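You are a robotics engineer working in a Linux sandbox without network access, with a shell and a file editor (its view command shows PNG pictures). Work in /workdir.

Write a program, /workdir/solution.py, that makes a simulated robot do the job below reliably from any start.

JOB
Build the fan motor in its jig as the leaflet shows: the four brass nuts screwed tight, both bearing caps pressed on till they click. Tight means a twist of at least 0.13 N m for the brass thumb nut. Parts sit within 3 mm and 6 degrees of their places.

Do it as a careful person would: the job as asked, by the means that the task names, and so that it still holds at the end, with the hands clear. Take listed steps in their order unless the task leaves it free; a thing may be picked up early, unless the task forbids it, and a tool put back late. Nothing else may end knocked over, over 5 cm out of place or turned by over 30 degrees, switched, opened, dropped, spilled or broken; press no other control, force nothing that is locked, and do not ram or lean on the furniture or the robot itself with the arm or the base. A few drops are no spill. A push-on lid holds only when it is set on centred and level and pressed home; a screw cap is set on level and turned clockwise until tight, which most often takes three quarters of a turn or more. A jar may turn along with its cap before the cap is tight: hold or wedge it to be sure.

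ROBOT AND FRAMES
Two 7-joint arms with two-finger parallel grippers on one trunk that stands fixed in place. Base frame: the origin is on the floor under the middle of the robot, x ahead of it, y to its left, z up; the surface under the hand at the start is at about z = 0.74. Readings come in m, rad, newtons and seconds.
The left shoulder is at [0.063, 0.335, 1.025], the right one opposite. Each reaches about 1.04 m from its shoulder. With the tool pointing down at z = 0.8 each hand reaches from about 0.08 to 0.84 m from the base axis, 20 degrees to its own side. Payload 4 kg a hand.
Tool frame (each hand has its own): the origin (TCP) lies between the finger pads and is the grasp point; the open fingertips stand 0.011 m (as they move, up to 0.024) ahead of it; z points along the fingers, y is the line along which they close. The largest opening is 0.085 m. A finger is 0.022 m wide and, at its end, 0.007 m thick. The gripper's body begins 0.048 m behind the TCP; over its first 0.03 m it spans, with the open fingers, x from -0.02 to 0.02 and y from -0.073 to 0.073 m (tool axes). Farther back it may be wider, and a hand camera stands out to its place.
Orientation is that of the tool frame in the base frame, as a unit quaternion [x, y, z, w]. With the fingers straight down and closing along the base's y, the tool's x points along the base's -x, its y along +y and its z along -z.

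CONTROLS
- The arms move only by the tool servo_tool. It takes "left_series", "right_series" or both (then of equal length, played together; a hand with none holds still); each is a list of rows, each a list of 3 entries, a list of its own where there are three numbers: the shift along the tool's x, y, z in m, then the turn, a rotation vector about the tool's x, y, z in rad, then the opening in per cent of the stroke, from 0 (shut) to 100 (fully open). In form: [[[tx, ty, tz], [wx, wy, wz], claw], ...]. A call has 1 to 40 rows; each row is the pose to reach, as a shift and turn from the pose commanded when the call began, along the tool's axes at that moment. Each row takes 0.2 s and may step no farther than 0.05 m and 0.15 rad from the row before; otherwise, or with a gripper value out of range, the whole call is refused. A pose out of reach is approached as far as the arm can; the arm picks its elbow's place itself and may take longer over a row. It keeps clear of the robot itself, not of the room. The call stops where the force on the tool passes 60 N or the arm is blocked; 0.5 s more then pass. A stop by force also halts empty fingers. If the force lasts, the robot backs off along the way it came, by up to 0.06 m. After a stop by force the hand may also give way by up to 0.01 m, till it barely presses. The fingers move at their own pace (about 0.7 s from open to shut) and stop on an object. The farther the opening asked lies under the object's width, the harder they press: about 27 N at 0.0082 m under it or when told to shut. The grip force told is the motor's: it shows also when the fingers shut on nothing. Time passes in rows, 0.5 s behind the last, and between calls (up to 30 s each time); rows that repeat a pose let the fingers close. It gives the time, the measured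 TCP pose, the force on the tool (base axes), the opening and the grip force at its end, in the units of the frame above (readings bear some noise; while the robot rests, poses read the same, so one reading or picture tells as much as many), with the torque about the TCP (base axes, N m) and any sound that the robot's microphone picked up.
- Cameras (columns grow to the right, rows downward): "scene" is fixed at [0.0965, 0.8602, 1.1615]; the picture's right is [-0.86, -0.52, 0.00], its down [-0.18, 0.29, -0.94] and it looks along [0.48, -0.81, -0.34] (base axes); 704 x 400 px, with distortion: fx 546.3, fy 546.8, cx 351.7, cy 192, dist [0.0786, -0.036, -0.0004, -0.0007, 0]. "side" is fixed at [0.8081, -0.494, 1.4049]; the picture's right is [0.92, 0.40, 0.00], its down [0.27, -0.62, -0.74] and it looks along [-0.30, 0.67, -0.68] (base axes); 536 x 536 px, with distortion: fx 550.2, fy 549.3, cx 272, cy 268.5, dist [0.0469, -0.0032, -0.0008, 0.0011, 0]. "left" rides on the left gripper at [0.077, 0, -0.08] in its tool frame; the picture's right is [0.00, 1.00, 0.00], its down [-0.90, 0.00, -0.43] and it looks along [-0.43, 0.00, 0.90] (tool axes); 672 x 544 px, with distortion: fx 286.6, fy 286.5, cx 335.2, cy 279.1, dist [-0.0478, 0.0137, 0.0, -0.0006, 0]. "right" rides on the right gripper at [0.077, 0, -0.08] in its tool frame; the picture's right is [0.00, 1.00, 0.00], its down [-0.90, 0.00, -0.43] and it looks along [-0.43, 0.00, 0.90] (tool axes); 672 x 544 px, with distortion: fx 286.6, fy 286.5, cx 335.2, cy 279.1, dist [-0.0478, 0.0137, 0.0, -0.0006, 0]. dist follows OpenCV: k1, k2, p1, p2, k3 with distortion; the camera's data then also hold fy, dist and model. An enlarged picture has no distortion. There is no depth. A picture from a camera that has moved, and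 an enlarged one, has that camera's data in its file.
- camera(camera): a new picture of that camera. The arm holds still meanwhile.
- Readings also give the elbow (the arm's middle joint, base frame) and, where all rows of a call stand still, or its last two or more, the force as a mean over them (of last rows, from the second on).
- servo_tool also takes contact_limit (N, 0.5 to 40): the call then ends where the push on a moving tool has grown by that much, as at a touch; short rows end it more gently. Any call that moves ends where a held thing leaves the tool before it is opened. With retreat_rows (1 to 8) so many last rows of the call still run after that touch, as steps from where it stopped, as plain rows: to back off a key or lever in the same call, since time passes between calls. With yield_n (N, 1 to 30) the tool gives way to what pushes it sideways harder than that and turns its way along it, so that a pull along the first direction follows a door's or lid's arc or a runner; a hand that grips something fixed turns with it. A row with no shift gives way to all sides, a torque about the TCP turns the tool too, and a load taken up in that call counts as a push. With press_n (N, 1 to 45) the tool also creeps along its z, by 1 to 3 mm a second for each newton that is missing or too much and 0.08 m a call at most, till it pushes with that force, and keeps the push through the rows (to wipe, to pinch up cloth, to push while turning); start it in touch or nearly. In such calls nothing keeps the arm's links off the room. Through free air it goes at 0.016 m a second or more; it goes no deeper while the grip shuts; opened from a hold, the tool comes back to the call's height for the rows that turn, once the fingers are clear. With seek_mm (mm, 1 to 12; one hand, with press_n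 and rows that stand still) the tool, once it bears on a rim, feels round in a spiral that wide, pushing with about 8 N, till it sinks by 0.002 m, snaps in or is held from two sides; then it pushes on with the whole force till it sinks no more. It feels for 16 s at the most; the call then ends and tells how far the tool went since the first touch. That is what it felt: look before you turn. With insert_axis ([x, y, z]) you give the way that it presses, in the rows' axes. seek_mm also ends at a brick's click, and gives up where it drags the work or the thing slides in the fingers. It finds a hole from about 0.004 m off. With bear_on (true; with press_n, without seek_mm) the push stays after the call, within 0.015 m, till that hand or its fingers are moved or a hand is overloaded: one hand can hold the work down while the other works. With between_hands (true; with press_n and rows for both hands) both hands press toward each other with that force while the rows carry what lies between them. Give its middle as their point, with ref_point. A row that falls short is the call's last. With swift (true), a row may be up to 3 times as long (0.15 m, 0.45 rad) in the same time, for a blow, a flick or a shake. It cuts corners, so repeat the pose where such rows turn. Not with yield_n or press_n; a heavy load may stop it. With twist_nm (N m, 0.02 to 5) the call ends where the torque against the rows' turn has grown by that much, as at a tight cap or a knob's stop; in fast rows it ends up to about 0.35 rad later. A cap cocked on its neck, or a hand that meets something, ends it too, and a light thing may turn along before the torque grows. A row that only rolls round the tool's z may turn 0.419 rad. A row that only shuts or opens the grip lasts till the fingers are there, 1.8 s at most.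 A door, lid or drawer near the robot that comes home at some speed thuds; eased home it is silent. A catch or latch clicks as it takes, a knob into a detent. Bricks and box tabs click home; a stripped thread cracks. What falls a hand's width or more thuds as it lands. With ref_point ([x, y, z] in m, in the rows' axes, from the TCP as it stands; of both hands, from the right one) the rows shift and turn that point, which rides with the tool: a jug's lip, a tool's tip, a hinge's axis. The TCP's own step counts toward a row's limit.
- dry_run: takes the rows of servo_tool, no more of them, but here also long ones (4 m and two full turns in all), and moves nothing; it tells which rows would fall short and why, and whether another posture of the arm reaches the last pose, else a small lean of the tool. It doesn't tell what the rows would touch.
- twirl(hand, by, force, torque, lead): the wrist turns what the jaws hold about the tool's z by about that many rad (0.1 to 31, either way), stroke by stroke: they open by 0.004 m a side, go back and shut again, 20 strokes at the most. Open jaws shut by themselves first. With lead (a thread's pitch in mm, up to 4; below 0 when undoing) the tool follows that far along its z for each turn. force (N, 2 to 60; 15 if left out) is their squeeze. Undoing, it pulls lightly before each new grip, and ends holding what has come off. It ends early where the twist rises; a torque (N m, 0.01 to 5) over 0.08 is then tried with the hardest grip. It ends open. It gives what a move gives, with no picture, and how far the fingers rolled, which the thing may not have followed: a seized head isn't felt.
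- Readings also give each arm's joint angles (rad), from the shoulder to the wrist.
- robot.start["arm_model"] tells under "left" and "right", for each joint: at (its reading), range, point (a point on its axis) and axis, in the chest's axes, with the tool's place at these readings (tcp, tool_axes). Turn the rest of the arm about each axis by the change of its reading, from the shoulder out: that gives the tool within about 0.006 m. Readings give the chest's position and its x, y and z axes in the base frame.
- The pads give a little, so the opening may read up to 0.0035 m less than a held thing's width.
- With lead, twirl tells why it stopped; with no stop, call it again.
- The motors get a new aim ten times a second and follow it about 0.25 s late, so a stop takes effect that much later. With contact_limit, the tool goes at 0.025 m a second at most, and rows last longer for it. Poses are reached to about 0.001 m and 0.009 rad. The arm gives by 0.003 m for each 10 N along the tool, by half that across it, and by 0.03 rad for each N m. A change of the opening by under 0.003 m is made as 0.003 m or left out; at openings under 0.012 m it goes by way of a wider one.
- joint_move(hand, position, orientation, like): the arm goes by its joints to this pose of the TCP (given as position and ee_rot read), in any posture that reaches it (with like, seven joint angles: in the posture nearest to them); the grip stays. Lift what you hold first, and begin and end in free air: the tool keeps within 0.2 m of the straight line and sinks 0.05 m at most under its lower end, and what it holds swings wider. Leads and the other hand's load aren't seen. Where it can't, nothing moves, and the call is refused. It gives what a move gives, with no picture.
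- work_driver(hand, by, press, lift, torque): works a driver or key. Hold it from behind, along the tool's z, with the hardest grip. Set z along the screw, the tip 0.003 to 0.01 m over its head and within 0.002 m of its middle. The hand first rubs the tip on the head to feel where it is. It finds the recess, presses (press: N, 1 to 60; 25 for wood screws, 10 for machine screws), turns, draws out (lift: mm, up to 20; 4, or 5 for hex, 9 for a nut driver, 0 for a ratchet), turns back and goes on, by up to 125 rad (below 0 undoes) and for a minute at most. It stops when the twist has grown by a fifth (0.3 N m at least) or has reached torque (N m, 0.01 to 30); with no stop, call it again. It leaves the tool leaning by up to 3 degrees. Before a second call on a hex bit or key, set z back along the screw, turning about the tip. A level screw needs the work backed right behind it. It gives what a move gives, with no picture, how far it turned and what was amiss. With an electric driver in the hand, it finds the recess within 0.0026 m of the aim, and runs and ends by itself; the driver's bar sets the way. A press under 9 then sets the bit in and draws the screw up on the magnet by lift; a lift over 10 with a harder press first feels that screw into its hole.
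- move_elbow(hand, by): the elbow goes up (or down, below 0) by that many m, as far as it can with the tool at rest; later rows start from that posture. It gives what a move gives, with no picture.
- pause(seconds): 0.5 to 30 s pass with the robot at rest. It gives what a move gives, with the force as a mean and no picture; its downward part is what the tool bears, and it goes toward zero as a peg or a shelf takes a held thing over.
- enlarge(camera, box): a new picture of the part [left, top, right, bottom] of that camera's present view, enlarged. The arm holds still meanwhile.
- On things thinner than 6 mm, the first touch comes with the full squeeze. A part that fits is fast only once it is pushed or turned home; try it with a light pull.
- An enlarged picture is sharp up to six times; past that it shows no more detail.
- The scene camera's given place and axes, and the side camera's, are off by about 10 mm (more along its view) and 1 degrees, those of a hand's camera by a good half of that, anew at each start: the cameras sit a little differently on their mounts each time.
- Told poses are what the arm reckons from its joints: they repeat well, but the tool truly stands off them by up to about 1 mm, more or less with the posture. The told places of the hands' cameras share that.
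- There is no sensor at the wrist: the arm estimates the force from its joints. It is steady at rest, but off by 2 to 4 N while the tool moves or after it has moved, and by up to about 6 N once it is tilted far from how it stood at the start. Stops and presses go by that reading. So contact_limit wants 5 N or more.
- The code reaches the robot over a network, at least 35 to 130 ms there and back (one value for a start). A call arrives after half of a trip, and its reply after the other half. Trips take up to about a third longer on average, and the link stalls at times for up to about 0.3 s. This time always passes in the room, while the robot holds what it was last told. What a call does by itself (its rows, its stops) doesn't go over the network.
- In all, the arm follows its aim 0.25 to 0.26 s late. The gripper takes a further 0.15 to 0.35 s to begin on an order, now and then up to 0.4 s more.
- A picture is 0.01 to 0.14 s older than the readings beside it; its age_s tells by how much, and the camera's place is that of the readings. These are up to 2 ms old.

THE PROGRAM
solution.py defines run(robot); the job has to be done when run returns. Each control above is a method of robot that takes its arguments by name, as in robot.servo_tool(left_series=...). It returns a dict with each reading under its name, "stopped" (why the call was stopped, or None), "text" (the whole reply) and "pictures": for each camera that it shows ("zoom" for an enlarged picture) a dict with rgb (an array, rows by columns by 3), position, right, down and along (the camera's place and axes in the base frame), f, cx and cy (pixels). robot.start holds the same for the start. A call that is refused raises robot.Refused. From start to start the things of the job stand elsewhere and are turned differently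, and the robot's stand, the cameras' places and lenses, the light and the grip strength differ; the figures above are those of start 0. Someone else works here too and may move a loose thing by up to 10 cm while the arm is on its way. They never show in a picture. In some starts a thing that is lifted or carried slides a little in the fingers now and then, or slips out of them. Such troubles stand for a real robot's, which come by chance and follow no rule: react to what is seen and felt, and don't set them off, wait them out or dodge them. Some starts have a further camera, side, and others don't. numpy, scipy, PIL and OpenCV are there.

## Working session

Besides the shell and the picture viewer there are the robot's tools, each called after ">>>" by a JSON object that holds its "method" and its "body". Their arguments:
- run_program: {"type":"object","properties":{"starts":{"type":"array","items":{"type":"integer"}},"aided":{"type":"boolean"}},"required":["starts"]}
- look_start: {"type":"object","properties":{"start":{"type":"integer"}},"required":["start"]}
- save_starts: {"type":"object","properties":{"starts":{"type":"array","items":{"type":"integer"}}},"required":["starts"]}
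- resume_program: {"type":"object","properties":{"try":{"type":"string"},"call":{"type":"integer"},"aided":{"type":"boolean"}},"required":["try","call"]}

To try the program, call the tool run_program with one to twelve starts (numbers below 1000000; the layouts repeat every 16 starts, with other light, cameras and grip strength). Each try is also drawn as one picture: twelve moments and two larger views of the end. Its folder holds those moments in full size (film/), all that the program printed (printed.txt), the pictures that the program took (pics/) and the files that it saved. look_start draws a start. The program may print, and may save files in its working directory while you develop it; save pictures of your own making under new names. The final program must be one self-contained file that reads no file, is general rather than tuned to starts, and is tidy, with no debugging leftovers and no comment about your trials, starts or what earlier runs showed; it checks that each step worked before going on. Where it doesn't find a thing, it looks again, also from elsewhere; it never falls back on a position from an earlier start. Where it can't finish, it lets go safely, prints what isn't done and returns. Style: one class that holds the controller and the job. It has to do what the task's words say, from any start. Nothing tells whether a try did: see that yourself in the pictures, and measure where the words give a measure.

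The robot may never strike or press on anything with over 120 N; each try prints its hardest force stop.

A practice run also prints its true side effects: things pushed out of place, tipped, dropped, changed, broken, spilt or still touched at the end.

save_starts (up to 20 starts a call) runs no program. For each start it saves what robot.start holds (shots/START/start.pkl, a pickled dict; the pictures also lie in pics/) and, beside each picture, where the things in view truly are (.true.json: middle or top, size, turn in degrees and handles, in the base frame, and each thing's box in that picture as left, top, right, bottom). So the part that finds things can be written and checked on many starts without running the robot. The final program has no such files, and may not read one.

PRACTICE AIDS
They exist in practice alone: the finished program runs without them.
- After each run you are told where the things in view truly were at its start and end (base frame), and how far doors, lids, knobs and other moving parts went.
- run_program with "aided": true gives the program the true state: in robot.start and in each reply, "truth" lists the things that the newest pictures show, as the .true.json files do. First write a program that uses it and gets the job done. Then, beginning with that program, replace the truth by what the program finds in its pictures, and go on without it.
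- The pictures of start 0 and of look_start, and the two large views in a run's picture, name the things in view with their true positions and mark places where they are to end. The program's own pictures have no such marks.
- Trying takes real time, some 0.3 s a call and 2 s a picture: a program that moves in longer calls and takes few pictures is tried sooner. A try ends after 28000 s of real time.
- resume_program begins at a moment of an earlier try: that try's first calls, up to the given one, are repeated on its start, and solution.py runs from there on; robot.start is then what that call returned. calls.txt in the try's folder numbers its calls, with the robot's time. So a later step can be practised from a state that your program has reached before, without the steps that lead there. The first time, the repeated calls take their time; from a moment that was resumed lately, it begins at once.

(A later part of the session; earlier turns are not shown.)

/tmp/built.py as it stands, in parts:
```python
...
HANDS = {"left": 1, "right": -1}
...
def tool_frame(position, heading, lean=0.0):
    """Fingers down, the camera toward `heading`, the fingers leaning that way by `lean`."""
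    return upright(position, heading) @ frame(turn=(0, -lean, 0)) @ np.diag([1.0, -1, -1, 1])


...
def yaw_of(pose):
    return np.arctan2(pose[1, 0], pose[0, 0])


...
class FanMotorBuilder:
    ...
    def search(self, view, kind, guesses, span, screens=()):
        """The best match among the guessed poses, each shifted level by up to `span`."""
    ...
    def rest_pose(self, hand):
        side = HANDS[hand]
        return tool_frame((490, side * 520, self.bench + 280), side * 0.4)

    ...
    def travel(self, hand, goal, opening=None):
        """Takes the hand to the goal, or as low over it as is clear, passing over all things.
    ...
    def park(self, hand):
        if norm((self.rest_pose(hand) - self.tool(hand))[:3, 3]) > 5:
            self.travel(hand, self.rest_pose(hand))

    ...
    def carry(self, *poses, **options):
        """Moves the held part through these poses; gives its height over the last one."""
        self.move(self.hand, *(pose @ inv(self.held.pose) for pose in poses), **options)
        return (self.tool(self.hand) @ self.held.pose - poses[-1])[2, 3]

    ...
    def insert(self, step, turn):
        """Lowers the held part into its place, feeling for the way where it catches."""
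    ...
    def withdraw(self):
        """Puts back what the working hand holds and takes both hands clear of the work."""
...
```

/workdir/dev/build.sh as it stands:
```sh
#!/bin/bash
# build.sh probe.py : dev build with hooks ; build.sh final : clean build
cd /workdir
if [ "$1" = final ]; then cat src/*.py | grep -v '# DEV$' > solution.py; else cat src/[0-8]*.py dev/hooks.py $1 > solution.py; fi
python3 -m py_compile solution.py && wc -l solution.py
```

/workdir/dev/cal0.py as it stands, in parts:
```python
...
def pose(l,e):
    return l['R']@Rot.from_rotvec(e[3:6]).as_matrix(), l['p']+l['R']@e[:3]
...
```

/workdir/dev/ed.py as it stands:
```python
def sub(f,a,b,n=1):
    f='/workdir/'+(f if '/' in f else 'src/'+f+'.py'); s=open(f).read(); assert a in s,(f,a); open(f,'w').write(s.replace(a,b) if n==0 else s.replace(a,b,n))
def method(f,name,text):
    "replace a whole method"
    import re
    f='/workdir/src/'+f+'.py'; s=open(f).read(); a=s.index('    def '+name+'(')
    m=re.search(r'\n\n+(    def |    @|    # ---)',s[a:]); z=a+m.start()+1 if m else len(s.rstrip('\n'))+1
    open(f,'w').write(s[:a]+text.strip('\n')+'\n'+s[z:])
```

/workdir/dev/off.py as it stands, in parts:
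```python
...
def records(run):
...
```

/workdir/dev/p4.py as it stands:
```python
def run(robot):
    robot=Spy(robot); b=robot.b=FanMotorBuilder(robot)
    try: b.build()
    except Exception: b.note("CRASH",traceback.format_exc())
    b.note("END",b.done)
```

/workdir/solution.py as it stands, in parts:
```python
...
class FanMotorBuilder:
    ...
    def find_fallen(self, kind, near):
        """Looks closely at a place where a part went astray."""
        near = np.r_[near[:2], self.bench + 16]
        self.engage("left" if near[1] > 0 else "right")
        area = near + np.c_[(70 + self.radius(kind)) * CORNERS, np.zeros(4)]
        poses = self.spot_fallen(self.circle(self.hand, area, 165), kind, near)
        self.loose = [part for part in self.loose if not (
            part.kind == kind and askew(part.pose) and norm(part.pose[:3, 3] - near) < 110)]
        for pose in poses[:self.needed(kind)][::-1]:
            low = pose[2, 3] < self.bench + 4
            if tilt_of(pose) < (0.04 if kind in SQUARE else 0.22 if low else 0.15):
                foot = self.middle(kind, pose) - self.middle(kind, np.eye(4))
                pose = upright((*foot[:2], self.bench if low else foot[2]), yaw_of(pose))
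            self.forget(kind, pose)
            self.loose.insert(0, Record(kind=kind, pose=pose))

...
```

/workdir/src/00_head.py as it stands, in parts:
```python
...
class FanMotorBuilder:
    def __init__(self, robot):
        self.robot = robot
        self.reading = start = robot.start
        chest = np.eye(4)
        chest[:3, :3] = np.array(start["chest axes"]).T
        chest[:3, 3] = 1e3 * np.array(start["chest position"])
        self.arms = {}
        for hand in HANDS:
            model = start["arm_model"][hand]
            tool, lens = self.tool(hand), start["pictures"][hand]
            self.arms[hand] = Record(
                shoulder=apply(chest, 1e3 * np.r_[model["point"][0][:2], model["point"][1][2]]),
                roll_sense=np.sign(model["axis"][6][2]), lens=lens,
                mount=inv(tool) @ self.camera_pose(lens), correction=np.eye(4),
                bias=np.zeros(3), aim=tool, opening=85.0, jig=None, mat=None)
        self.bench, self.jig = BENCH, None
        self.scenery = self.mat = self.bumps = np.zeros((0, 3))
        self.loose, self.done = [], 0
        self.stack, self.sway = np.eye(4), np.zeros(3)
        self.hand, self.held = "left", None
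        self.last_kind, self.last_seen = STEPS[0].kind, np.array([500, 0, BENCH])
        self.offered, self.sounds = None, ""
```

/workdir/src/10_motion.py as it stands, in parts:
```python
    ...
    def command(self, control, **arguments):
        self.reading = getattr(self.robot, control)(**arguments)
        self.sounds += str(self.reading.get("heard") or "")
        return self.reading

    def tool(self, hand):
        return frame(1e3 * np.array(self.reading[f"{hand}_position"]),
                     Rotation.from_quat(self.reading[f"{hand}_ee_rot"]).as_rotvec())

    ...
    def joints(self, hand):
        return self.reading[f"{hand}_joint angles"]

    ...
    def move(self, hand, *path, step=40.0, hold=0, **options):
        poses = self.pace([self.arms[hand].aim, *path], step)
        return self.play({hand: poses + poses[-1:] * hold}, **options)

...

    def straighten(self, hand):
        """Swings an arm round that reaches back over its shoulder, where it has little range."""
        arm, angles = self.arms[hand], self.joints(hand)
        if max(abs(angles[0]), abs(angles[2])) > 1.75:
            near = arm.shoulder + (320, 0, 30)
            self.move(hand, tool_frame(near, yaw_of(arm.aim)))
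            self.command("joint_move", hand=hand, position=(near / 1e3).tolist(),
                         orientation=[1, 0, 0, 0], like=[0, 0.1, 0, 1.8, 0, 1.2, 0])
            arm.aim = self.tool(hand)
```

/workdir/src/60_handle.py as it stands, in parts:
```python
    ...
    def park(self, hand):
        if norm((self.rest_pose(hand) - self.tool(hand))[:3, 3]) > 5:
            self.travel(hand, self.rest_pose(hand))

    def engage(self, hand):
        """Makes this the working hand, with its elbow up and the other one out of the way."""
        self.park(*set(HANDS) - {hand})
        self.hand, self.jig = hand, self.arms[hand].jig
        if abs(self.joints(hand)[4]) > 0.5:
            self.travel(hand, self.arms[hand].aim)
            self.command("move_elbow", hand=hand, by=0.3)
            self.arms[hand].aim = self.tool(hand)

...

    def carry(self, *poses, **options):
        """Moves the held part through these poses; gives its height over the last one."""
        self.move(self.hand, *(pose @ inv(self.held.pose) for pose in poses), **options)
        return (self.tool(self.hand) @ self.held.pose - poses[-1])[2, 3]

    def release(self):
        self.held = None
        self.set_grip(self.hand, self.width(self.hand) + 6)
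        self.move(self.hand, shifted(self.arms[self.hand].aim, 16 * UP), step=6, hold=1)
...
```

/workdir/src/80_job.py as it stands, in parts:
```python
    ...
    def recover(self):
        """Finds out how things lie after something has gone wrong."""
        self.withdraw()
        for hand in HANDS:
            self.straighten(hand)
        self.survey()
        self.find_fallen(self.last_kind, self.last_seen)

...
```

```bash
cd /workdir && python3 - <<'E'
import sys; sys.path.insert(0,'dev')
from ed import *
method('10_motion','straighten','''    def contorted(self, hand):
        """Whether the arm reaches back over its shoulder, where it has little range."""
        angles = self.joints(hand)
        return max(abs(angles[0]), abs(angles[2])) > 1.75

    def straighten(self, hand):
        arm = self.arms[hand]
        near = arm.shoulder + (320, 0, 30)
        self.move(hand, tool_frame(near, yaw_of(arm.aim)))
        self.command("joint_move", hand=hand, position=(near / 1e3).tolist(),
                     orientation=[1, 0, 0, 0], like=[0, 0.1, 0, 1.8, 0, 1.2, 0])
        arm.aim = self.tool(hand)
''')
sub('60_handle','''            self.travel(hand, self.rest_pose(hand))
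''','''            self.travel(hand, self.rest_pose(hand))
        if self.contorted(hand):
            self.straighten(hand)
            self.travel(hand, self.rest_pose(hand))
''')
sub('60_handle','''        self.hand, self.jig = hand, self.arms[hand].jig
        if abs''','''        self.hand, self.jig = hand, self.arms[hand].jig
        if self.contorted(hand):
            self.park(hand)
        if abs''')
sub('80_job','''        self.withdraw()
        for hand in HANDS:
            self.straighten(hand)
''','''        self.withdraw()
''')
sub('80_job','''            for hand in HANDS:
                self.straighten(hand)
''','''            for hand in filter(self.contorted, HANDS):
                self.straighten(hand)
''')
method('60_handle','carry','''    def carry(self, *poses, **options):
        """Moves the held part through these poses; gives its height over the last one."""
        self.move(self.hand, *(pose @ inv(self.held.pose) for pose in poses), **options)
        miss = (self.tool(self.hand) @ self.held.pose - poses[-1])[:3, 3]
        if norm(miss[:2]) > 8:
            raise RuntimeError(f"the arm fell short with the {self.held.kind}")
        return miss[2]
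''')
E
tail -c 300 src/10_motion.py | cat -A | tail -4; dev/build.sh dev/p4.py
```

```text
        self.command("joint_move", hand=hand, position=(near / 1e3).tolist(),$
                     orientation=[1, 0, 0, 0], like=[0, 0.1, 0, 1.8, 0, 1.2, 0])$
        arm.aim = self.tool(hand)$
$
1883 solution.py
```

>>> {"method": "run_program", "body": {"starts": [411,412,413,415,416,417,418,419,420,421,422,423]}}

```text
start 411: the program ran to its end; ended at 1161 s after 534 calls; force stops 0; side effects: none; picture: runs/036_start411/film.png
truly, at the start (base frame, m): studded end bell middle [0.559, 0.229, 0.78], turned -166.0 degrees; front end bell middle [0.641, -0.249, 0.756], turned -176.0 degrees; sleeve bearing middle [0.385, -0.002, 0.748], turned 96.0 degrees; felt oil ring middle [0.664, -0.058, 0.744], turned 26.0 degrees; sleeve bearing middle [0.446, 0.274, 0.748], turned 74.0 degrees; felt oil ring middle [0.664, 0.163, 0.744], turned 180.0 degrees; wound stator middle [0.616, 0.336, 0.758], turned 167.0 degrees; motor rotor middle [0.405, -0.172, 0.799], turned 75.0 degrees; nylon spacer middle [0.459, 0.082, 0.745], turned 139.0 degrees; thrust ring middle [0.436, 0.221, 0.744], turned 116.0 degrees; oil slinger middle [0.481, 0.195, 0.744], turned 18.0 degrees; blue bearing cap middle [0.515, 0.372, 0.745], turned 105.0 degrees; black bearing cap middle [0.441, 0.138, 0.745], turned -88.0 degrees; brass thumb nut middle [0.559, -0.154, 0.745], turned -5.0 degrees; brass thumb nut middle [0.731, 0.079, 0.745], turned -8.0 degrees; brass thumb nut middle [0.512, -0.193, 0.745], turned -37.0 degrees
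truly, at the end (base frame, m): studded end bell middle [0.58, 0.08, 0.796], turned 178.0 degrees; front end bell middle [0.58, 0.081, 0.818], turned -92.0 degrees; sleeve bearing middle [0.58, 0.081, 0.768], turned 118.0 degrees; felt oil ring middle [0.58, 0.08, 0.773], turned 58.0 degrees; sleeve bearing middle [0.58, 0.081, 0.834], turned 45.0 degrees; felt oil ring middle [0.58, 0.081, 0.839], turned 170.0 degrees; wound stator middle [0.58, 0.081, 0.794], turned 178.0 degrees; motor rotor middle [0.58, 0.081, 0.807], turned 107.0 degrees; nylon spacer middle [0.58, 0.081, 0.809], turned 165.0 degrees; thrust ring middle [0.58, 0.081, 0.817], turned 92.0 degrees; oil slinger middle [0.58, 0.081, 0.849], turned 16.0 degrees; blue bearing cap middle [0.58, 0.08, 0.774], turned 103.0 degrees; black bearing cap middle [0.58, 0.081, 0.84], turned -90.0 degrees; brass thumb nut middle [0.55, 0.052, 0.831], turned -24.0 degrees; brass thumb nut middle [0.552, 0.11, 0.831], turned -27.0 degrees; brass thumb nut middle [0.61, 0.108, 0.831], turned -40.0 degrees
Trying again: the spacer is no longer where it was seen.
The fan motor is built.

start 412: the program ran to its end; ended at 1114 s after 520 calls; force stops 0; side effects: none; picture: runs/036_start412/film.png
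truly, at the start (base frame, m): studded end bell middle [0.548, 0.051, 0.78], turned -82.0 degrees; front end bell middle [0.565, -0.343, 0.756], turned 109.0 degrees; sleeve bearing middle [0.611, -0.209, 0.748], turned -164.0 degrees; felt oil ring middle [0.72, 0.1, 0.744], turned 169.0 degrees; sleeve bearing middle [0.689, -0.138, 0.748], turned -28.0 degrees; felt oil ring middle [0.421, 0.109, 0.744], turned 21.0 degrees; wound stator middle [0.551, 0.223, 0.758], turned -156.0 degrees; motor rotor middle [0.434, -0.059, 0.799], turned 2.0 degrees; nylon spacer middle [0.396, 0.017, 0.745], turned 50.0 degrees; thrust ring middle [0.49, 0.14, 0.744], turned 152.0 degrees; oil slinger middle [0.622, 0.045, 0.744], turned -41.0 degrees; blue bearing cap middle [0.49, -0.102, 0.745], turned -173.0 degrees; black bearing cap middle [0.433, -0.229, 0.745], turned 76.0 degrees; brass thumb nut middle [0.481, -0.155, 0.745], turned -94.0 degrees; brass thumb nut middle [0.383, -0.244, 0.745], turned 77.0 degrees; brass thumb nut middle [0.716, -0.204, 0.745], turned 103.0 degrees
truly, at the end (base frame, m): studded end bell middle [0.58, -0.07, 0.796], turned 0.0 degrees; front end bell middle [0.58, -0.07, 0.818], turned 90.0 degrees; sleeve bearing middle [0.58, -0.07, 0.768], turned -176.0 degrees; felt oil ring middle [0.58, -0.07, 0.839], turned 159.0 degrees; sleeve bearing middle [0.58, -0.07, 0.834], turned -11.0 degrees; felt oil ring middle [0.58, -0.07, 0.773], turned -24.0 degrees; wound stator middle [0.58, -0.071, 0.794], turned 179.0 degrees; motor rotor middle [0.58, -0.07, 0.807], turned 13.0 degrees; nylon spacer middle [0.58, -0.07, 0.809], turned 49.0 degrees; thrust ring middle [0.58, -0.07, 0.817], turned 139.0 degrees; oil slinger middle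 [0.58, -0.07, 0.849], turned -50.0 degrees; blue bearing cap middle [0.58, -0.07, 0.774], turned -163.0 degrees; black bearing cap middle [0.58, -0.07, 0.84], turned 100.0 degrees; brass thumb nut middle [0.609, -0.041, 0.831], turned -112.0 degrees; brass thumb nut middle [0.551, -0.041, 0.831], turned 66.0 degrees; brass thumb nut middle [0.609, -0.099, 0.831], turned 56.0 degrees
The fan motor is built.

start 413: the program ran to its end; ended at 1120 s after 518 calls; force stops 0; side effects: none; picture: runs/036_start413/film.png
truly, at the start (base frame, m): studded end bell middle [0.624, 0.049, 0.78], turned 158.0 degrees; front end bell middle [0.718, -0.335, 0.756], turned 81.0 degrees; sleeve bearing middle [0.655, -0.176, 0.748], turned -150.0 degrees; felt oil ring middle [0.485, -0.082, 0.744], turned 23.0 degrees; sleeve bearing middle [0.382, -0.362, 0.748], turned 161.0 degrees; felt oil ring middle [0.496, -0.414, 0.744], turned -71.0 degrees; wound stator middle [0.484, 0.084, 0.758], turned 66.0 degrees; motor rotor middle [0.491, -0.154, 0.799], turned 75.0 degrees; nylon spacer middle [0.577, 0.148, 0.745], turned -166.0 degrees; thrust ring middle [0.702, -0.175, 0.744], turned -52.0 degrees; oil slinger middle [0.643, 0.143, 0.744], turned -75.0 degrees; blue bearing cap middle [0.389, 0.068, 0.745], turned -149.0 degrees; black bearing cap middle [0.41, -0.316, 0.745], turned -116.0 degrees; brass thumb nut middle [0.424, -0.129, 0.745], turned 73.0 degrees; brass thumb nut middle [0.655, -0.434, 0.745], turned -5.0 degrees; brass thumb nut middle [0.38, -0.166, 0.745], turned -7.0 degrees
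truly, at the end (base frame, m): studded end bell middle [0.58, -0.12, 0.796], turned 88.0 degrees; front end bell middle [0.58, -0.119, 0.818], turned 88.0 degrees; sleeve bearing middle [0.58, -0.119, 0.834], turned -121.0 degrees; felt oil ring middle [0.58, -0.12, 0.773], turned -17.0 degrees; sleeve bearing middle [0.58, -0.119, 0.768], turned 176.0 degrees; felt oil ring middle [0.58, -0.119, 0.839], turned -52.0 degrees; wound stator middle [0.58, -0.119, 0.794], turned -2.0 degrees; motor rotor middle [0.58, -0.119, 0.807], turned 73.0 degrees; nylon spacer middle [0.58, -0.119, 0.809], turned 158.0 degrees; thrust ring middle [0.58, -0.119, 0.817], turned -65.0 degrees; oil slinger middle [0.58, -0.119, 0.849], turned -82.0 degrees; blue bearing cap middle [0.58, -0.12, 0.774], turned 163.0 degrees; black bearing cap middle [0.58, -0.119, 0.84], turned -93.0 degrees; brass thumb nut middle [0.61, -0.092, 0.831], turned 33.0 degrees; brass thumb nut middle [0.608, -0.15, 0.831], turned -120.0 degrees; brass thumb nut middle [0.552, -0.09, 0.831], turned -16.0 degrees
The fan motor is built.

start 415: the program ran to its end; ended at 1311 s after 605 calls; force stops 0; side effects: none; picture: runs/036_start415/film.png
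truly, at the start (base frame, m): studded end bell middle [0.625, 0.102, 0.78], turned 179.0 degrees; front end bell middle [0.615, -0.179, 0.756], turned 18.0 degrees; sleeve bearing middle [0.308, -0.168, 0.748], turned 31.0 degrees; felt oil ring middle [0.372, 0.055, 0.744], turned -70.0 degrees; sleeve bearing middle [0.557, 0.02, 0.748], turned -53.0 degrees; felt oil ring middle [0.467, -0.151, 0.744], turned 116.0 degrees; wound stator middle [0.499, 0.113, 0.758], turned -17.0 degrees; motor rotor middle [0.366, -0.076, 0.799], turned 176.0 degrees; nylon spacer middle [0.48, 0.186, 0.745], turned 30.0 degrees; thrust ring middle [0.425, 0.193, 0.744], turned -54.0 degrees; oil slinger middle [0.49, 0.256, 0.744], turned -46.0 degrees; blue bearing cap middle [0.407, 0.112, 0.745], turned 12.0 degrees; black bearing cap middle [0.364, -0.171, 0.745], turned -125.0 degrees; brass thumb nut middle [0.42, -0.206, 0.745], turned 40.0 degrees; brass thumb nut middle [0.386, -0.256, 0.745], turned -50.0 degrees; brass thumb nut middle [0.458, -0.091, 0.745], turned -76.0 degrees
truly, at the end (base frame, m): studded end bell middle [0.53, -0.07, 0.796], turned 179.0 degrees; front end bell middle [0.53, -0.07, 0.818], turned 89.0 degrees; sleeve bearing middle [0.53, -0.07, 0.834], turned 28.0 degrees; felt oil ring middle [0.53, -0.07, 0.773], turned -115.0 degrees; sleeve bearing middle [0.53, -0.07, 0.768], turned -121.0 degrees; felt oil ring middle [0.53, -0.07, 0.839], turned -178.0 degrees; wound stator middle [0.53, -0.07, 0.794], turned -1.0 degrees; motor rotor middle [0.53, -0.07, 0.807], turned -174.0 degrees; nylon spacer middle [0.53, -0.07, 0.809], turned -16.0 degrees; thrust ring middle [0.53, -0.07, 0.817], turned -76.0 degrees; oil slinger middle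 [0.53, -0.07, 0.849], turned -70.0 degrees; blue bearing cap middle [0.53, -0.07, 0.774], turned -47.0 degrees; black bearing cap middle [0.53, -0.07, 0.84], turned -109.0 degrees; brass thumb nut middle [0.502, -0.04, 0.831], turned 33.0 degrees; brass thumb nut middle [0.56, -0.042, 0.831], turned -55.0 degrees; brass thumb nut middle [0.558, -0.1, 0.831], turned 43.0 degrees
Trying again: the blue cap slipped out of the fingers.
Trying again: the felt ring slid in the fingers as it was lifted.
The fan motor is built.

start 416: the program ran to its end; ended at 1371 s after 587 calls; force stops 0; side effects: none; picture: runs/036_start416/film.png
truly, at the start (base frame, m): studded end bell middle [0.603, 0.317, 0.78], turned 72.0 degrees; front end bell middle [0.664, -0.09, 0.756], turned 160.0 degrees; sleeve bearing middle [0.47, 0.419, 0.748], turned 164.0 degrees; felt oil ring middle [0.441, 0.346, 0.744], turned -23.0 degrees; sleeve bearing middle [0.408, 0.113, 0.748], turned 24.0 degrees; felt oil ring middle [0.451, 0.044, 0.744], turned 92.0 degrees; wound stator middle [0.573, 0.195, 0.758], turned -82.0 degrees; motor rotor middle [0.506, -0.168, 0.799], turned -69.0 degrees; nylon spacer middle [0.653, 0.015, 0.745], turned -45.0 degrees; thrust ring middle [0.502, 0.132, 0.744], turned 68.0 degrees; oil slinger middle [0.451, 0.225, 0.744], turned 56.0 degrees; blue bearing cap middle [0.655, 0.153, 0.745], turned 19.0 degrees; black bearing cap middle [0.38, 0.214, 0.745], turned -22.0 degrees; brass thumb nut middle [0.495, 0.083, 0.745], turned 37.0 degrees; brass thumb nut middle [0.637, -0.197, 0.745], turned -43.0 degrees; brass thumb nut middle [0.384, -0.124, 0.745], turned 160.0 degrees
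truly, at the end (base frame, m): studded end bell middle [0.58, 0.08, 0.796], turned 88.0 degrees; front end bell middle [0.581, 0.08, 0.818], turned 178.0 degrees; sleeve bearing middle [0.58, 0.08, 0.768], turned 122.0 degrees; felt oil ring middle [0.58, 0.081, 0.839], turned -46.0 degrees; sleeve bearing middle [0.581, 0.08, 0.834], turned 28.0 degrees; felt oil ring middle [0.58, 0.08, 0.773], turned 124.0 degrees; wound stator middle [0.58, 0.08, 0.794], turned -2.0 degrees; motor rotor middle [0.581, 0.08, 0.807], turned -48.0 degrees; nylon spacer middle [0.581, 0.08, 0.809], turned -35.0 degrees; thrust ring middle [0.58, 0.08, 0.817], turned 45.0 degrees; oil slinger middle [0.581, 0.081, 0.849], turned 31.0 degrees; blue bearing cap middle [0.58, 0.08, 0.774], turned -7.0 degrees; black bearing cap middle [0.581, 0.08, 0.84], turned -24.0 degrees; brass thumb nut middle [0.608, 0.05, 0.831], turned -2.0 degrees; brass thumb nut middle [0.61, 0.108, 0.831], turned -39.0 degrees; brass thumb nut middle [0.55, 0.052, 0.831], turned 144.0 degrees
Trying again: the nut is no longer where it was seen.
Trying again: the fingers missed the nut.
The fan motor is built.

start 417: the program ran to its end; ended at 1428 s after 670 calls; force stops 0; side effects: none; picture: runs/036_start417/film.png
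truly, at the start (base frame, m): studded end bell middle [0.689, 0.164, 0.78], turned 63.0 degrees; front end bell middle [0.704, -0.175, 0.756], turned -9.0 degrees; sleeve bearing middle [0.709, 0.077, 0.748], turned 92.0 degrees; felt oil ring middle [0.522, 0.239, 0.744], turned 47.0 degrees; sleeve bearing middle [0.495, -0.124, 0.748], turned 60.0 degrees; felt oil ring middle [0.468, -0.194, 0.744], turned -84.0 degrees; wound stator middle [0.471, 0.113, 0.758], turned 142.0 degrees; motor rotor middle [0.438, -0.012, 0.799], turned -117.0 degrees; nylon spacer middle [0.509, 0.018, 0.745], turned 87.0 degrees; thrust ring middle [0.667, 0.329, 0.744], turned -34.0 degrees; oil slinger middle [0.538, 0.283, 0.744], turned 173.0 degrees; blue bearing cap middle [0.602, 0.265, 0.745], turned -108.0 degrees; black bearing cap middle [0.757, 0.068, 0.745], turned 70.0 degrees; brass thumb nut middle [0.545, -0.097, 0.745], turned -140.0 degrees; brass thumb nut middle [0.734, -0.083, 0.745], turned 0.0 degrees; brass thumb nut middle [0.522, -0.321, 0.745], turned 171.0 degrees
truly, at the end (base frame, m): studded end bell middle [0.63, -0.02, 0.796], turned 88.0 degrees; front end bell middle [0.631, -0.02, 0.818], turned -2.0 degrees; sleeve bearing middle [0.63, -0.02, 0.768], turned 97.0 degrees; felt oil ring middle [0.631, -0.02, 0.839], turned 39.0 degrees; sleeve bearing middle [0.63, -0.02, 0.834], turned 61.0 degrees; felt oil ring middle [0.63, -0.02, 0.773], turned -75.0 degrees; wound stator middle [0.63, -0.02, 0.794], turned 178.0 degrees; motor rotor middle [0.63, -0.02, 0.807], turned -108.0 degrees; nylon spacer middle [0.63, -0.02, 0.809], turned 62.0 degrees; thrust ring middle [0.63, -0.02, 0.817], turned -70.0 degrees; oil slinger middle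 [0.63, -0.02, 0.849], turned 136.0 degrees; blue bearing cap middle [0.63, -0.02, 0.774], turned -108.0 degrees; black bearing cap middle [0.631, -0.02, 0.84], turned 57.0 degrees; brass thumb nut middle [0.66, 0.008, 0.831], turned -149.0 degrees; brass thumb nut middle [0.658, -0.05, 0.831], turned -57.0 degrees; brass thumb nut middle [0.602, 0.01, 0.831], turned 133.0 degrees
Trying again: the studded bell slid in the fingers as it was lifted.
Trying again: the felt ring is no longer where it was seen.
The fan motor is built.

start 418: the program ran to its end; ended at 1169 s after 520 calls; force stops 0; side effects: none; picture: runs/036_start418/film.png
truly, at the start (base frame, m): studded end bell middle [0.723, 0.159, 0.78], turned 132.0 degrees; front end bell middle [0.71, -0.133, 0.756], turned 172.0 degrees; sleeve bearing middle [0.466, -0.097, 0.748], turned 96.0 degrees; felt oil ring middle [0.562, 0.104, 0.744], turned -94.0 degrees; sleeve bearing middle [0.488, 0.181, 0.748], turned -83.0 degrees; felt oil ring middle [0.617, -0.296, 0.744], turned 60.0 degrees; wound stator middle [0.455, 0.247, 0.758], turned -3.0 degrees; motor rotor middle [0.484, 0.125, 0.799], turned 16.0 degrees; nylon spacer middle [0.546, -0.034, 0.745], turned -73.0 degrees; thrust ring middle [0.623, 0.077, 0.744], turned 176.0 degrees; oil slinger middle [0.541, 0.198, 0.744], turned -2.0 degrees; blue bearing cap middle [0.586, 0.19, 0.745], turned -104.0 degrees; black bearing cap middle [0.519, 0.015, 0.745], turned 87.0 degrees; brass thumb nut middle [0.487, -0.177, 0.745], turned 109.0 degrees; brass thumb nut middle [0.592, -0.109, 0.745], turned 170.0 degrees; brass thumb nut middle [0.763, -0.015, 0.745], turned -8.0 degrees
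truly, at the end (base frame, m): studded end bell middle [0.63, -0.02, 0.796], turned 178.0 degrees; front end bell middle [0.63, -0.02, 0.818], turned 178.0 degrees; sleeve bearing middle [0.63, -0.02, 0.768], turned 70.0 degrees; felt oil ring middle [0.63, -0.02, 0.773], turned -131.0 degrees; sleeve bearing middle [0.63, -0.02, 0.834], turned -93.0 degrees; felt oil ring middle [0.63, -0.02, 0.839], turned 93.0 degrees; wound stator middle [0.63, -0.02, 0.794], turned -2.0 degrees; motor rotor middle [0.63, -0.02, 0.807], turned 3.0 degrees; nylon spacer middle [0.63, -0.02, 0.809], turned 49.0 degrees; thrust ring middle [0.63, -0.02, 0.817], turned 163.0 degrees; oil slinger middle [0.63, -0.02, 0.849], turned -13.0 degrees; blue bearing cap middle [0.63, -0.02, 0.774], turned -95.0 degrees; black bearing cap middle [0.63, -0.02, 0.84], turned 79.0 degrees; brass thumb nut middle [0.66, 0.008, 0.831], turned 101.0 degrees; brass thumb nut middle [0.602, 0.01, 0.831], turned -160.0 degrees; brass thumb nut middle [0.658, -0.05, 0.831], turned -67.0 degrees
The fan motor is built.

start 419: the program ran to its end; ended at 1290 s after 577 calls; force stops 0; side effects: none; picture: runs/036_start419/film.png
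truly, at the start (base frame, m): studded end bell middle [0.734, 0.184, 0.78], turned 13.0 degrees; front end bell middle [0.715, -0.231, 0.756], turned 21.0 degrees; sleeve bearing middle [0.696, 0.281, 0.748], turned -141.0 degrees; felt oil ring middle [0.781, -0.002, 0.744], turned -108.0 degrees; sleeve bearing middle [0.632, 0.305, 0.748], turned 40.0 degrees; felt oil ring middle [0.488, -0.213, 0.744], turned -29.0 degrees; wound stator middle [0.605, 0.192, 0.758], turned 125.0 degrees; motor rotor middle [0.617, -0.267, 0.799], turned 161.0 degrees; nylon spacer middle [0.662, -0.055, 0.745], turned -107.0 degrees; thrust ring middle [0.457, 0.037, 0.744], turned 83.0 degrees; oil slinger middle [0.739, 0.388, 0.744], turned 154.0 degrees; blue bearing cap middle [0.591, 0.087, 0.745], turned 102.0 degrees; black bearing cap middle [0.568, -0.072, 0.745], turned 110.0 degrees; brass thumb nut middle [0.857, -0.222, 0.745], turned 31.0 degrees; brass thumb nut middle [0.556, -0.128, 0.745], turned -54.0 degrees; brass thumb nut middle [0.776, -0.06, 0.745], turned -87.0 degrees
truly, at the end (base frame, m): studded end bell middle [0.68, 0.03, 0.796], turned -1.0 degrees; front end bell middle [0.68, 0.03, 0.818], turned -1.0 degrees; sleeve bearing middle [0.68, 0.03, 0.834], turned -173.0 degrees; felt oil ring middle [0.68, 0.031, 0.839], turned -88.0 degrees; sleeve bearing middle [0.68, 0.03, 0.768], turned 18.0 degrees; felt oil ring middle [0.68, 0.03, 0.773], turned 14.0 degrees; wound stator middle [0.68, 0.03, 0.794], turned 178.0 degrees; motor rotor middle [0.68, 0.03, 0.807], turned -179.0 degrees; nylon spacer middle [0.68, 0.03, 0.809], turned -29.0 degrees; thrust ring middle [0.68, 0.03, 0.817], turned 111.0 degrees; oil slinger middle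 [0.68, 0.03, 0.849], turned 141.0 degrees; blue bearing cap middle [0.68, 0.03, 0.774], turned 123.0 degrees; black bearing cap middle [0.68, 0.03, 0.84], turned 120.0 degrees; brass thumb nut middle [0.708, 0.0, 0.831], turned -31.0 degrees; brass thumb nut middle [0.71, 0.058, 0.831], turned -20.0 degrees; brass thumb nut middle [0.652, 0.06, 0.831], turned -153.0 degrees
Trying again: the fingers missed the thrust ring.
The fan motor is built.

start 420: the program ran to its end; ended at 1204 s after 548 calls; force stops 0; side effects: none; picture: runs/036_start420/film.png
truly, at the start (base frame, m): studded end bell middle [0.699, 0.011, 0.78], turned 15.0 degrees; front end bell middle [0.64, -0.396, 0.756], turned 11.0 degrees; sleeve bearing middle [0.535, -0.13, 0.748], turned 113.0 degrees; felt oil ring middle [0.53, 0.005, 0.744], turned 51.0 degrees; sleeve bearing middle [0.704, 0.126, 0.748], turned 143.0 degrees; felt oil ring middle [0.666, -0.203, 0.744], turned 38.0 degrees; wound stator middle [0.481, 0.104, 0.758], turned -94.0 degrees; motor rotor middle [0.6, -0.16, 0.799], turned -93.0 degrees; nylon spacer middle [0.485, -0.103, 0.745], turned 144.0 degrees; thrust ring middle [0.619, 0.015, 0.744], turned -134.0 degrees; oil slinger middle [0.601, -0.059, 0.744], turned -75.0 degrees; blue bearing cap middle [0.719, 0.192, 0.745], turned 79.0 degrees; black bearing cap middle [0.733, -0.215, 0.745], turned 29.0 degrees; brass thumb nut middle [0.721, -0.416, 0.745], turned -122.0 degrees; brass thumb nut middle [0.756, -0.144, 0.745], turned 0.0 degrees; brass thumb nut middle [0.772, -0.075, 0.745], turned -110.0 degrees
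truly, at the end (base frame, m): studded end bell middle [0.68, -0.119, 0.796], turned 0.0 degrees; front end bell middle [0.68, -0.119, 0.818], turned 90.0 degrees; sleeve bearing middle [0.68, -0.119, 0.768], turned 90.0 degrees; felt oil ring middle [0.68, -0.119, 0.773], turned 15.0 degrees; sleeve bearing middle [0.68, -0.118, 0.834], turned 119.0 degrees; felt oil ring middle [0.68, -0.118, 0.839], turned 157.0 degrees; wound stator middle [0.68, -0.119, 0.794], turned -90.0 degrees; motor rotor middle [0.68, -0.119, 0.807], turned -94.0 degrees; nylon spacer middle [0.68, -0.119, 0.809], turned 118.0 degrees; thrust ring middle [0.68, -0.119, 0.817], turned -146.0 degrees; oil slinger middle [0.68, -0.118, 0.849], turned -43.0 degrees; blue bearing cap middle [0.68, -0.119, 0.774], turned 22.0 degrees; black bearing cap middle [0.68, -0.119, 0.84], turned 97.0 degrees; brass thumb nut middle [0.651, -0.148, 0.831], turned -109.0 degrees; brass thumb nut middle [0.651, -0.09, 0.831], turned -43.0 degrees; brass thumb nut middle [0.709, -0.149, 0.831], turned 169.0 degrees
The fan motor is built.

start 421: the program ran to its end; ended at 1254 s after 557 calls; force stops 0; side effects: none; picture: runs/036_start421/film.png
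truly, at the start (base frame, m): studded end bell middle [0.772, 0.169, 0.78], turned -26.0 degrees; front end bell middle [0.725, -0.155, 0.756], turned 165.0 degrees; sleeve bearing middle [0.612, 0.064, 0.748], turned 126.0 degrees; felt oil ring middle [0.547, -0.018, 0.744], turned -60.0 degrees; sleeve bearing middle [0.776, -0.049, 0.748], turned -27.0 degrees; felt oil ring middle [0.526, 0.076, 0.744], turned 114.0 degrees; wound stator middle [0.593, 0.21, 0.758], turned -77.0 degrees; motor rotor middle [0.623, -0.276, 0.799], turned -96.0 degrees; nylon spacer middle [0.436, 0.092, 0.745], turned -104.0 degrees; thrust ring middle [0.685, 0.282, 0.744], turned -118.0 degrees; oil slinger middle [0.519, 0.175, 0.744], turned -93.0 degrees; blue bearing cap middle [0.734, 0.325, 0.745], turned 140.0 degrees; black bearing cap middle [0.763, -0.315, 0.745], turned -163.0 degrees; brass thumb nut middle [0.546, -0.302, 0.745], turned -164.0 degrees; brass thumb nut middle [0.446, -0.053, 0.745], turned 21.0 degrees; brass thumb nut middle [0.519, -0.245, 0.745], turned 55.0 degrees
truly, at the end (base frame, m): studded end bell middle [0.63, -0.02, 0.796], turned -1.0 degrees; front end bell middle [0.631, -0.02, 0.818], turned 179.0 degrees; sleeve bearing middle [0.63, -0.02, 0.768], turned 34.0 degrees; felt oil ring middle [0.63, -0.02, 0.839], turned 167.0 degrees; sleeve bearing middle [0.631, -0.02, 0.834], turned -11.0 degrees; felt oil ring middle [0.63, -0.02, 0.773], turned 73.0 degrees; wound stator middle [0.631, -0.02, 0.794], turned -91.0 degrees; motor rotor middle [0.63, -0.02, 0.807], turned -63.0 degrees; nylon spacer middle [0.63, -0.02, 0.809], turned -139.0 degrees; thrust ring middle [0.63, -0.02, 0.817], turned -153.0 degrees; oil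 slinger middle [0.631, -0.02, 0.849], turned -102.0 degrees; blue bearing cap middle [0.63, -0.02, 0.774], turned 134.0 degrees; black bearing cap middle [0.631, -0.02, 0.84], turned -132.0 degrees; brass thumb nut middle [0.658, -0.05, 0.831], turned 73.0 degrees; brass thumb nut middle [0.66, 0.008, 0.831], turned 2.0 degrees; brass thumb nut middle [0.6, -0.048, 0.831], turned 61.0 degrees
Trying again: the nut slipped out of the fingers.
The fan motor is built.

start 422: the program ran to its end; ended at 1194 s after 513 calls; force stops 0; side effects: none; picture: runs/036_start422/film.png
truly, at the start (base frame, m): studded end bell middle [0.561, 0.169, 0.78], turned 11.0 degrees; front end bell middle [0.777, -0.053, 0.756], turned 50.0 degrees; sleeve bearing middle [0.589, -0.049, 0.748], turned -10.0 degrees; felt oil ring middle [0.706, 0.121, 0.744], turned 132.0 degrees; sleeve bearing middle [0.653, 0.152, 0.748], turned 83.0 degrees; felt oil ring middle [0.512, 0.051, 0.744], turned -83.0 degrees; wound stator middle [0.804, 0.313, 0.758], turned -90.0 degrees; motor rotor middle [0.582, 0.017, 0.799], turned -169.0 degrees; nylon spacer middle [0.515, 0.273, 0.745], turned 60.0 degrees; thrust ring middle [0.628, 0.269, 0.744], turned -17.0 degrees; oil slinger middle [0.719, 0.338, 0.744], turned 0.0 degrees; blue bearing cap middle [0.497, -0.181, 0.745], turned 19.0 degrees; black bearing cap middle [0.832, -0.207, 0.745], turned -100.0 degrees; brass thumb nut middle [0.532, -0.127, 0.745], turned -54.0 degrees; brass thumb nut middle [0.521, -0.025, 0.745], turned -6.0 degrees; brass thumb nut middle [0.701, -0.202, 0.745], turned -93.0 degrees
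truly, at the end (base frame, m): studded end bell middle [0.68, 0.03, 0.796], turned -2.0 degrees; front end bell middle [0.68, 0.029, 0.818], turned 88.0 degrees; sleeve bearing middle [0.68, 0.029, 0.834], turned -27.0 degrees; felt oil ring middle [0.68, 0.029, 0.839], turned 22.0 degrees; sleeve bearing middle [0.68, 0.03, 0.768], turned 87.0 degrees; felt oil ring middle [0.68, 0.03, 0.773], turned -28.0 degrees; wound stator middle [0.681, 0.03, 0.794], turned -92.0 degrees; motor rotor middle [0.68, 0.029, 0.807], turned -160.0 degrees; nylon spacer middle [0.68, 0.029, 0.809], turned 59.0 degrees; thrust ring middle [0.681, 0.03, 0.817], turned -31.0 degrees; oil slinger middle [0.68, 0.029, 0.849], turned -23.0 degrees; blue bearing cap middle [0.68, 0.03, 0.774], turned 64.0 degrees; black bearing cap middle [0.68, 0.029, 0.84], turned -73.0 degrees; brass thumb nut middle [0.71, 0.058, 0.831], turned -18.0 degrees; brass thumb nut middle [0.65, 0.002, 0.831], turned -25.0 degrees; brass thumb nut middle [0.708, 0.0, 0.831], turned -149.0 degrees
The fan motor is built.

start 423: the program ran to its end; ended at 1121 s after 527 calls; force stops 0; side effects: none; picture: runs/036_start423/film.png
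truly, at the start (base frame, m): studded end bell middle [0.744, 0.1, 0.78], turned -103.0 degrees; front end bell middle [0.749, -0.363, 0.756], turned -156.0 degrees; sleeve bearing middle [0.76, -0.02, 0.748], turned 105.0 degrees; felt oil ring middle [0.674, -0.028, 0.744], turned -132.0 degrees; sleeve bearing middle [0.584, -0.151, 0.748], turned -28.0 degrees; felt oil ring middle [0.924, -0.354, 0.744], turned 160.0 degrees; wound stator middle [0.533, 0.025, 0.758], turned -159.0 degrees; motor rotor middle [0.509, -0.371, 0.799], turned -141.0 degrees; nylon spacer middle [0.817, 0.198, 0.745], turned -57.0 degrees; thrust ring middle [0.615, 0.059, 0.744], turned 26.0 degrees; oil slinger middle [0.674, 0.032, 0.744], turned 91.0 degrees; blue bearing cap middle [0.509, 0.191, 0.745], turned 65.0 degrees; black bearing cap middle [0.544, -0.224, 0.745], turned 93.0 degrees; brass thumb nut middle [0.608, -0.191, 0.745], turned 46.0 degrees; brass thumb nut middle [0.583, -0.104, 0.745], turned 143.0 degrees; brass thumb nut middle [0.715, -0.203, 0.745], turned 178.0 degrees
truly, at the end (base frame, m): studded end bell middle [0.68, -0.12, 0.796], turned -92.0 degrees; front end bell middle [0.681, -0.12, 0.818], turned 178.0 degrees; sleeve bearing middle [0.68, -0.12, 0.834], turned 88.0 degrees; felt oil ring middle [0.68, -0.12, 0.773], turned 148.0 degrees; sleeve bearing middle [0.68, -0.12, 0.768], turned -41.0 degrees; felt oil ring middle [0.68, -0.12, 0.839], turned -175.0 degrees; wound stator middle [0.68, -0.12, 0.794], turned 178.0 degrees; motor rotor middle [0.68, -0.12, 0.807], turned -121.0 degrees; nylon spacer middle [0.68, -0.12, 0.809], turned -48.0 degrees; thrust ring middle [0.68, -0.12, 0.817], turned 12.0 degrees; oil slinger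 middle [0.68, -0.12, 0.849], turned 79.0 degrees; blue bearing cap middle [0.68, -0.12, 0.774], turned 14.0 degrees; black bearing cap middle [0.681, -0.12, 0.84], turned 87.0 degrees; brass thumb nut middle [0.652, -0.09, 0.831], turned -19.0 degrees; brass thumb nut middle [0.71, -0.092, 0.831], turned 122.0 degrees; brass thumb nut middle [0.708, -0.15, 0.831], turned -132.0 degrees
The fan motor is built.
```

```bash
cd /workdir; for s in 416 419 417; do echo == $s; grep -E -B5 -A0 "TROUBLE" runs/036_start$s/log.txt | cut -c1-170; grep -E "FOUND|fallen" runs/036_start$s/log.txt | cut -c1-150 | head -8; done; python3 - <<'E'
import sys; sys.path.insert(0,'dev')
from off import *
import re
for s in (416,419):
    R=records('runs/036_start%d'%s)
    for l in open('runs/036_start%d/log.txt'%s):
        if 'missed' in l:
            n=int(re.search(r'#(\d+)',l).group(1))
            for r in R[n-4:n+1]:
                h=r['state']['hand']; y=r['reading']; print(s,r['n'],r['name'],y['clock'],y[h+'_position'],y[h+'_grip_width'],y[h+'_grasp_force'],y['stopped'],r.get('file'))
E
```

```text
== 416
934#386   locate nut [-0.86, -0.1, -0.19] 0.0 0.89
934#386   inspect nut [-0.86, -0.1, -0.19] 0.0 0.89 [47.81999969482422, 0.6800000071525574, 1.2899999618530273]
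934#386 PICK nut right 0 1.1 [494.87, 84.22, 740.31] 0.0 6.61
945#390   locate nut [7.09, -0.04, -0.01] -0.0 0.28
947#392   locate nut [7.33, -7.37, 0.0] -0.0 0.24
947#392 TROUBLE the nut is no longer where it was seen
--
988#418   fallen? nut [-33.33, -26.69, 102.8] 1.21 0.47
988#418   fallen? nut [-30.88, -27.99, 99.18] 1.5 0.45
988#418 FOUND nut [438.34, 116.68, 744.92] [0.16, -0.1, 0.98]
988#418 PICK nut right 0 2.38 [438.34, 116.68, 744.92] 0.19 (np.float64(5.500087226730752), np.float64(0.0720276250564198), 0, np.float64(2.276549746128322), np.float64(4
1015#421   close look [2.98, 0.79, -0.09] 0.62
1019#424 TROUBLE the fingers missed the nut
988#418   fallen? nut [-140.47, 36.11, 9.44] 0.19 0.88
988#418   fallen? nut [-139.86, 36.43, 5.49] 0.09 0.88
988#418   fallen? nut [-139.86, 36.43, 5.49] 0.09 0.88
988#418   fallen? nut [-140.54, 36.29, 7.79] 0.15 0.86
988#418   fallen? nut [-140.54, 36.29, 7.8] 0.15 0.86
988#418   fallen? nut [-140.61, 36.33, 7.28] 0.15 0.85
988#418   fallen? nut [-140.58, 36.3, 7.35] 0.15 0.84
988#418   fallen? nut [-140.16, 36.55, 8.02] 0.13 0.78
== 419
345#198   locate shaft [0.0, 0.0, 0.0] 0.0 0.0
345#198   locate spacer [0.17, 0.27, 0.69] -0.01 0.77
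345#198   inspect spacer [0.17, 0.27, 0.69] 0.01 0.77 [86.9000015258789, 0.07000000029802322, 0.5600000023841858]
345#198 PICK thrust ring left 0 0.21 [457.48, 38.01, 740.41] 0.0 5.56
350#201   locate thrust ring [-0.36, -0.13, 0.29] -0.0 0.71
355#204 TROUBLE the fingers missed the thrust ring
397#231   fallen? thrust ring [-184.73, -58.31, 4.2] 0.08 0.86
397#231   fallen? thrust ring [-184.73, -58.31, 4.2] 0.08 0.86
397#231   fallen? thrust ring [-184.74, -58.29, 4.26] 0.08 0.85
397#231   fallen? thrust ring [-184.14, -58.67, 3.7] 0.29 0.84
397#231   fallen? thrust ring [-184.14, -58.67, 3.7] 0.29 0.84
397#231   fallen? thrust ring [-184.14, -58.63, 4.05] 0.3 0.84
397#231   fallen? thrust ring [-184.74, -58.25, 4.4] 0.07 0.84
397#231   fallen? thrust ring [-184.13, -58.63, 4.08] 0.3 0.84
== 417
107#61 PICK studded bell left 0 0.07 [689.89, 165.13, 740.54] 0.0 35.99
126#64   locate studded bell [-0.48, -0.54, -0.08] 0.68 0.81
134#67   gripped studded bell 76.0 25.1
135#69   locate studded bell [-1.19, 0.73, -19.95] -3.59 0.81
135#69   gauge studded bell [-1.39, 0.1, -13.95] [1.08, 0.45, -3.59] 0.81
135#69 TROUBLE the studded bell slid in the fingers as it was lifted
--
287#167   locate bearing [0.66, -0.38, 0.97] 0.0 0.82
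287#167   inspect bearing [0.66, -0.38, 0.97] 0.0 0.82 [35.16999816894531, 0.6299999952316284, 0.8799999952316284]
287#167 PICK felt ring right 0 1.16 [466.94, -192.98, 740.25] 0.0 24.98
297#171   locate felt ring [-0.64, -6.81, -0.01] 0.0 0.07
299#173   locate felt ring [-6.93, 5.31, -0.0] -0.0 0.01
299#173 TROUBLE the felt ring is no longer where it was seen
183#98   fallen? studded bell [59.26, 184.36, 14.57] 0.0 0.86
183#98 FOUND studded bell [689.1, 164.68, 740.26] [0.0, 0.0, 1.0]
340#199   fallen? felt ring [-125.09, -262.7, 4.14] 0.03 0.86
340#199   fallen? felt ring [-125.09, -262.57, 4.35] 0.02 0.84
340#199   fallen? felt ring [-124.84, -262.67, 4.44] 0.07 0.79
340#199   fallen? felt ring [-124.61, -262.9, 4.7] 0.19 0.72
340#199   fallen? felt ring [-124.61, -262.9, 4.7] 0.19 0.72
340#199   fallen? felt ring [-124.63, -262.83, 4.91] 0.18 0.72
416 421 enlarge 1014.7 [0.4444, 0.1087, 0.8039] 0.0256 0.1 None runs/036_start416/pics/472_zoom.png
416 422 servo_tool 1015.7 [0.4477, 0.1095, 0.8041] 0.0256 0.0 None None
416 423 servo_tool 1017.7 [0.4445, 0.1142, 0.7716] 0.0256 0.0 None None
416 424 servo_tool 1019.1 [0.4451, 0.1139, 0.7735] 0.0 18.9 None None
416 425 servo_tool 1020.4 [0.4439, 0.1148, 0.773] 0.0056 0.0 None None
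419 201 enlarge 349.6 [0.4572, 0.0379, 0.8309] 0.0248 0.0 None runs/036_start419/pics/230_zoom.png
419 202 servo_tool 350.5 [0.4573, 0.0379, 0.8307] 0.0248 0.0 None None
419 203 servo_tool 353.8 [0.4565, 0.0378, 0.7659] 0.0248 0.1 None None
419 204 servo_tool 355.2 [0.4565, 0.0378, 0.7661] 0.0 28.8 None None
419 205 servo_tool 356.4 [0.4565, 0.0377, 0.7661] 0.006 0.0 None None
```

```bash
cd /workdir && python3 - <<'E'
import sys; sys.path.insert(0,'dev')
from ed import *
sub('65_fallen','low = pose[2, 3] < self.bench + 4','low = pose[2, 3] < self.bench + 6')
E
cat dev/p9.py; dev/build.sh dev/p9.py
```

```text
NAMES={'bearing':'sleeve bearing','blue cap':'blue bearing','black cap':'black bearing','felt ring':'felt','studded bell':'studded','front bell':'front end'}
def tru(b,kind,near=None):
    r=b.robot.pause(seconds=0.5)
    return [(np.rint(1e3*np.array(t['centre'])).tolist(),t['tilt'],t['yaw']) for t in r.get('truth',[]) if NAMES.get(kind,kind) in t['name'] and (near is None or norm(1e3*np.array(t['centre'][:2])-near[:2])<70)]
def lay(b,kind,spot):
    part=b.stock(kind)[0]; best=None
    for part in b.stock(kind):
      for hand in HANDS:
        grip=b.grip(kind,0.7); s=b.stance(hand,kind,part.pose,grip,b.obstacles(part),GAP,50)
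        if best is None or s.cost<best.cost: best=Record(cost=s.cost,part=part,hand=hand,lean=.7,grip=grip,width=GRIPS[kind][0],pose=getattr(s,'pose',None),room=getattr(s,'room',0))
    b.take(best); b.lift(); held=b.held; tip=b.fingertip(best.width); tool=tool_frame((0,0,0),0,-0.7)
    rims=np.vstack([arc(b.radius(kind),z) for z in (0,b.height(kind))])
    points=apply(tool,np.r_[apply(held.pose,rims[:,:3]),[(11,0,tip),(-11,0,tip)]]); foot=np.r_[points[:-2,:2].mean(0),points[:,2].min()-1]
    s=b.best_turn(spot,30,shifted(tool,-foot)); b.set_down(s@shifted(tool,-foot)@held.pose); b.loose.pop(0)
    b.note('LAID',kind,tru(b,kind,spot[:3,3]))
def topple(b,spot,tilt=0.25):
    plan=b.plan(b.stock('rotor')[0],spot,40); b.pick(plan)
    b.travel(b.hand,shifted(plan.goal,15*UP)@inv(b.held.pose))
    b.carry(shifted(plan.goal,8*UP)@frame(turn=(0,tilt,0)),step=5); b.release(); b.robot.pause(seconds=3)
    b.note('TOPPLED',tru(b,'rotor'))
def setup(robot):
    robot=Spy(robot); b=robot.b=FanMotorBuilder(robot)
    for hand in HANDS: b.straighten(hand)
    b.find_jig(); b.calibrate_hands(); b.take_stock(); return b
ATTEMPTS=4
class Dropper:
    """Practice only: lets go of some parts on the way, to exercise the recovery."""
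    def __init__(s,robot):
        s.r=robot; s.start=robot.start; s.Refused=robot.Refused; s.b=None
        s.rng=np.random.default_rng(int(abs(robot.start['left_position'][0])*1e4)); s.todo=set(s.rng.choice(17,7,replace=False).tolist())
    def __getattr__(s,name): return getattr(s.r,name)
    def servo_tool(s,**k):
        b=s.b; st=[x.name for x in traceback.extract_stack()]; key=b.hand+'_series'
        if b.held and b.done in s.todo and 'line_up' in st and len(k[key])>4:
            s.todo.remove(b.done); n=len(k[key]); i=int(s.rng.integers(0,n-3)); rows=k[key][:i+4]
            for row in rows[i:]: row[2]=min(100,(b.held.width+8)/.85)
            r=dict(s.r.servo_tool(**{key:rows})); r['stopped']='the held thing left the tool'; r[b.hand+'_grasp_force']=0
            b.note('DROP',b.held.kind,i,n); return r
        return s.r.servo_tool(**k)
class B(FanMotorBuilder):
    def screw_nut(self,step): self.release()
    def is_home(self,step,pose): return super().is_home(step,pose) or (step.kind=='nut' and pose is not None)
    def spot_fallen(self,views,kind,near):
        self.note('TRUE',kind,[((np.array(p)-self.jig[:3,3]).round().tolist(),t) for p,t,y in tru(self,kind)],'near',(near-self.jig[:3,3])[:2].round())
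        return super().spot_fallen(views,kind,near)
    def persist(self,*a):
        if self.reading['clock']>1700: raise RuntimeError('enough')
        return super().persist(*a)
    def comb_bench(self,kind):
        self.combs=getattr(self,'combs',0)+1
        if self.combs>1: raise KeyError('second comb')
        super().comb_bench(kind)
def run(robot):
    d=Dropper(robot); robot=Spy(d); b=d.b=robot.b=B(robot); b.note('TODO',sorted(d.todo))
    import builtins,io,contextlib
    try:
        with contextlib.redirect_stdout(io.StringIO()): b.build()
    except Exception: b.note("CRASH",traceback.format_exc())
    b.note("END",b.done)
1937 solution.py
```

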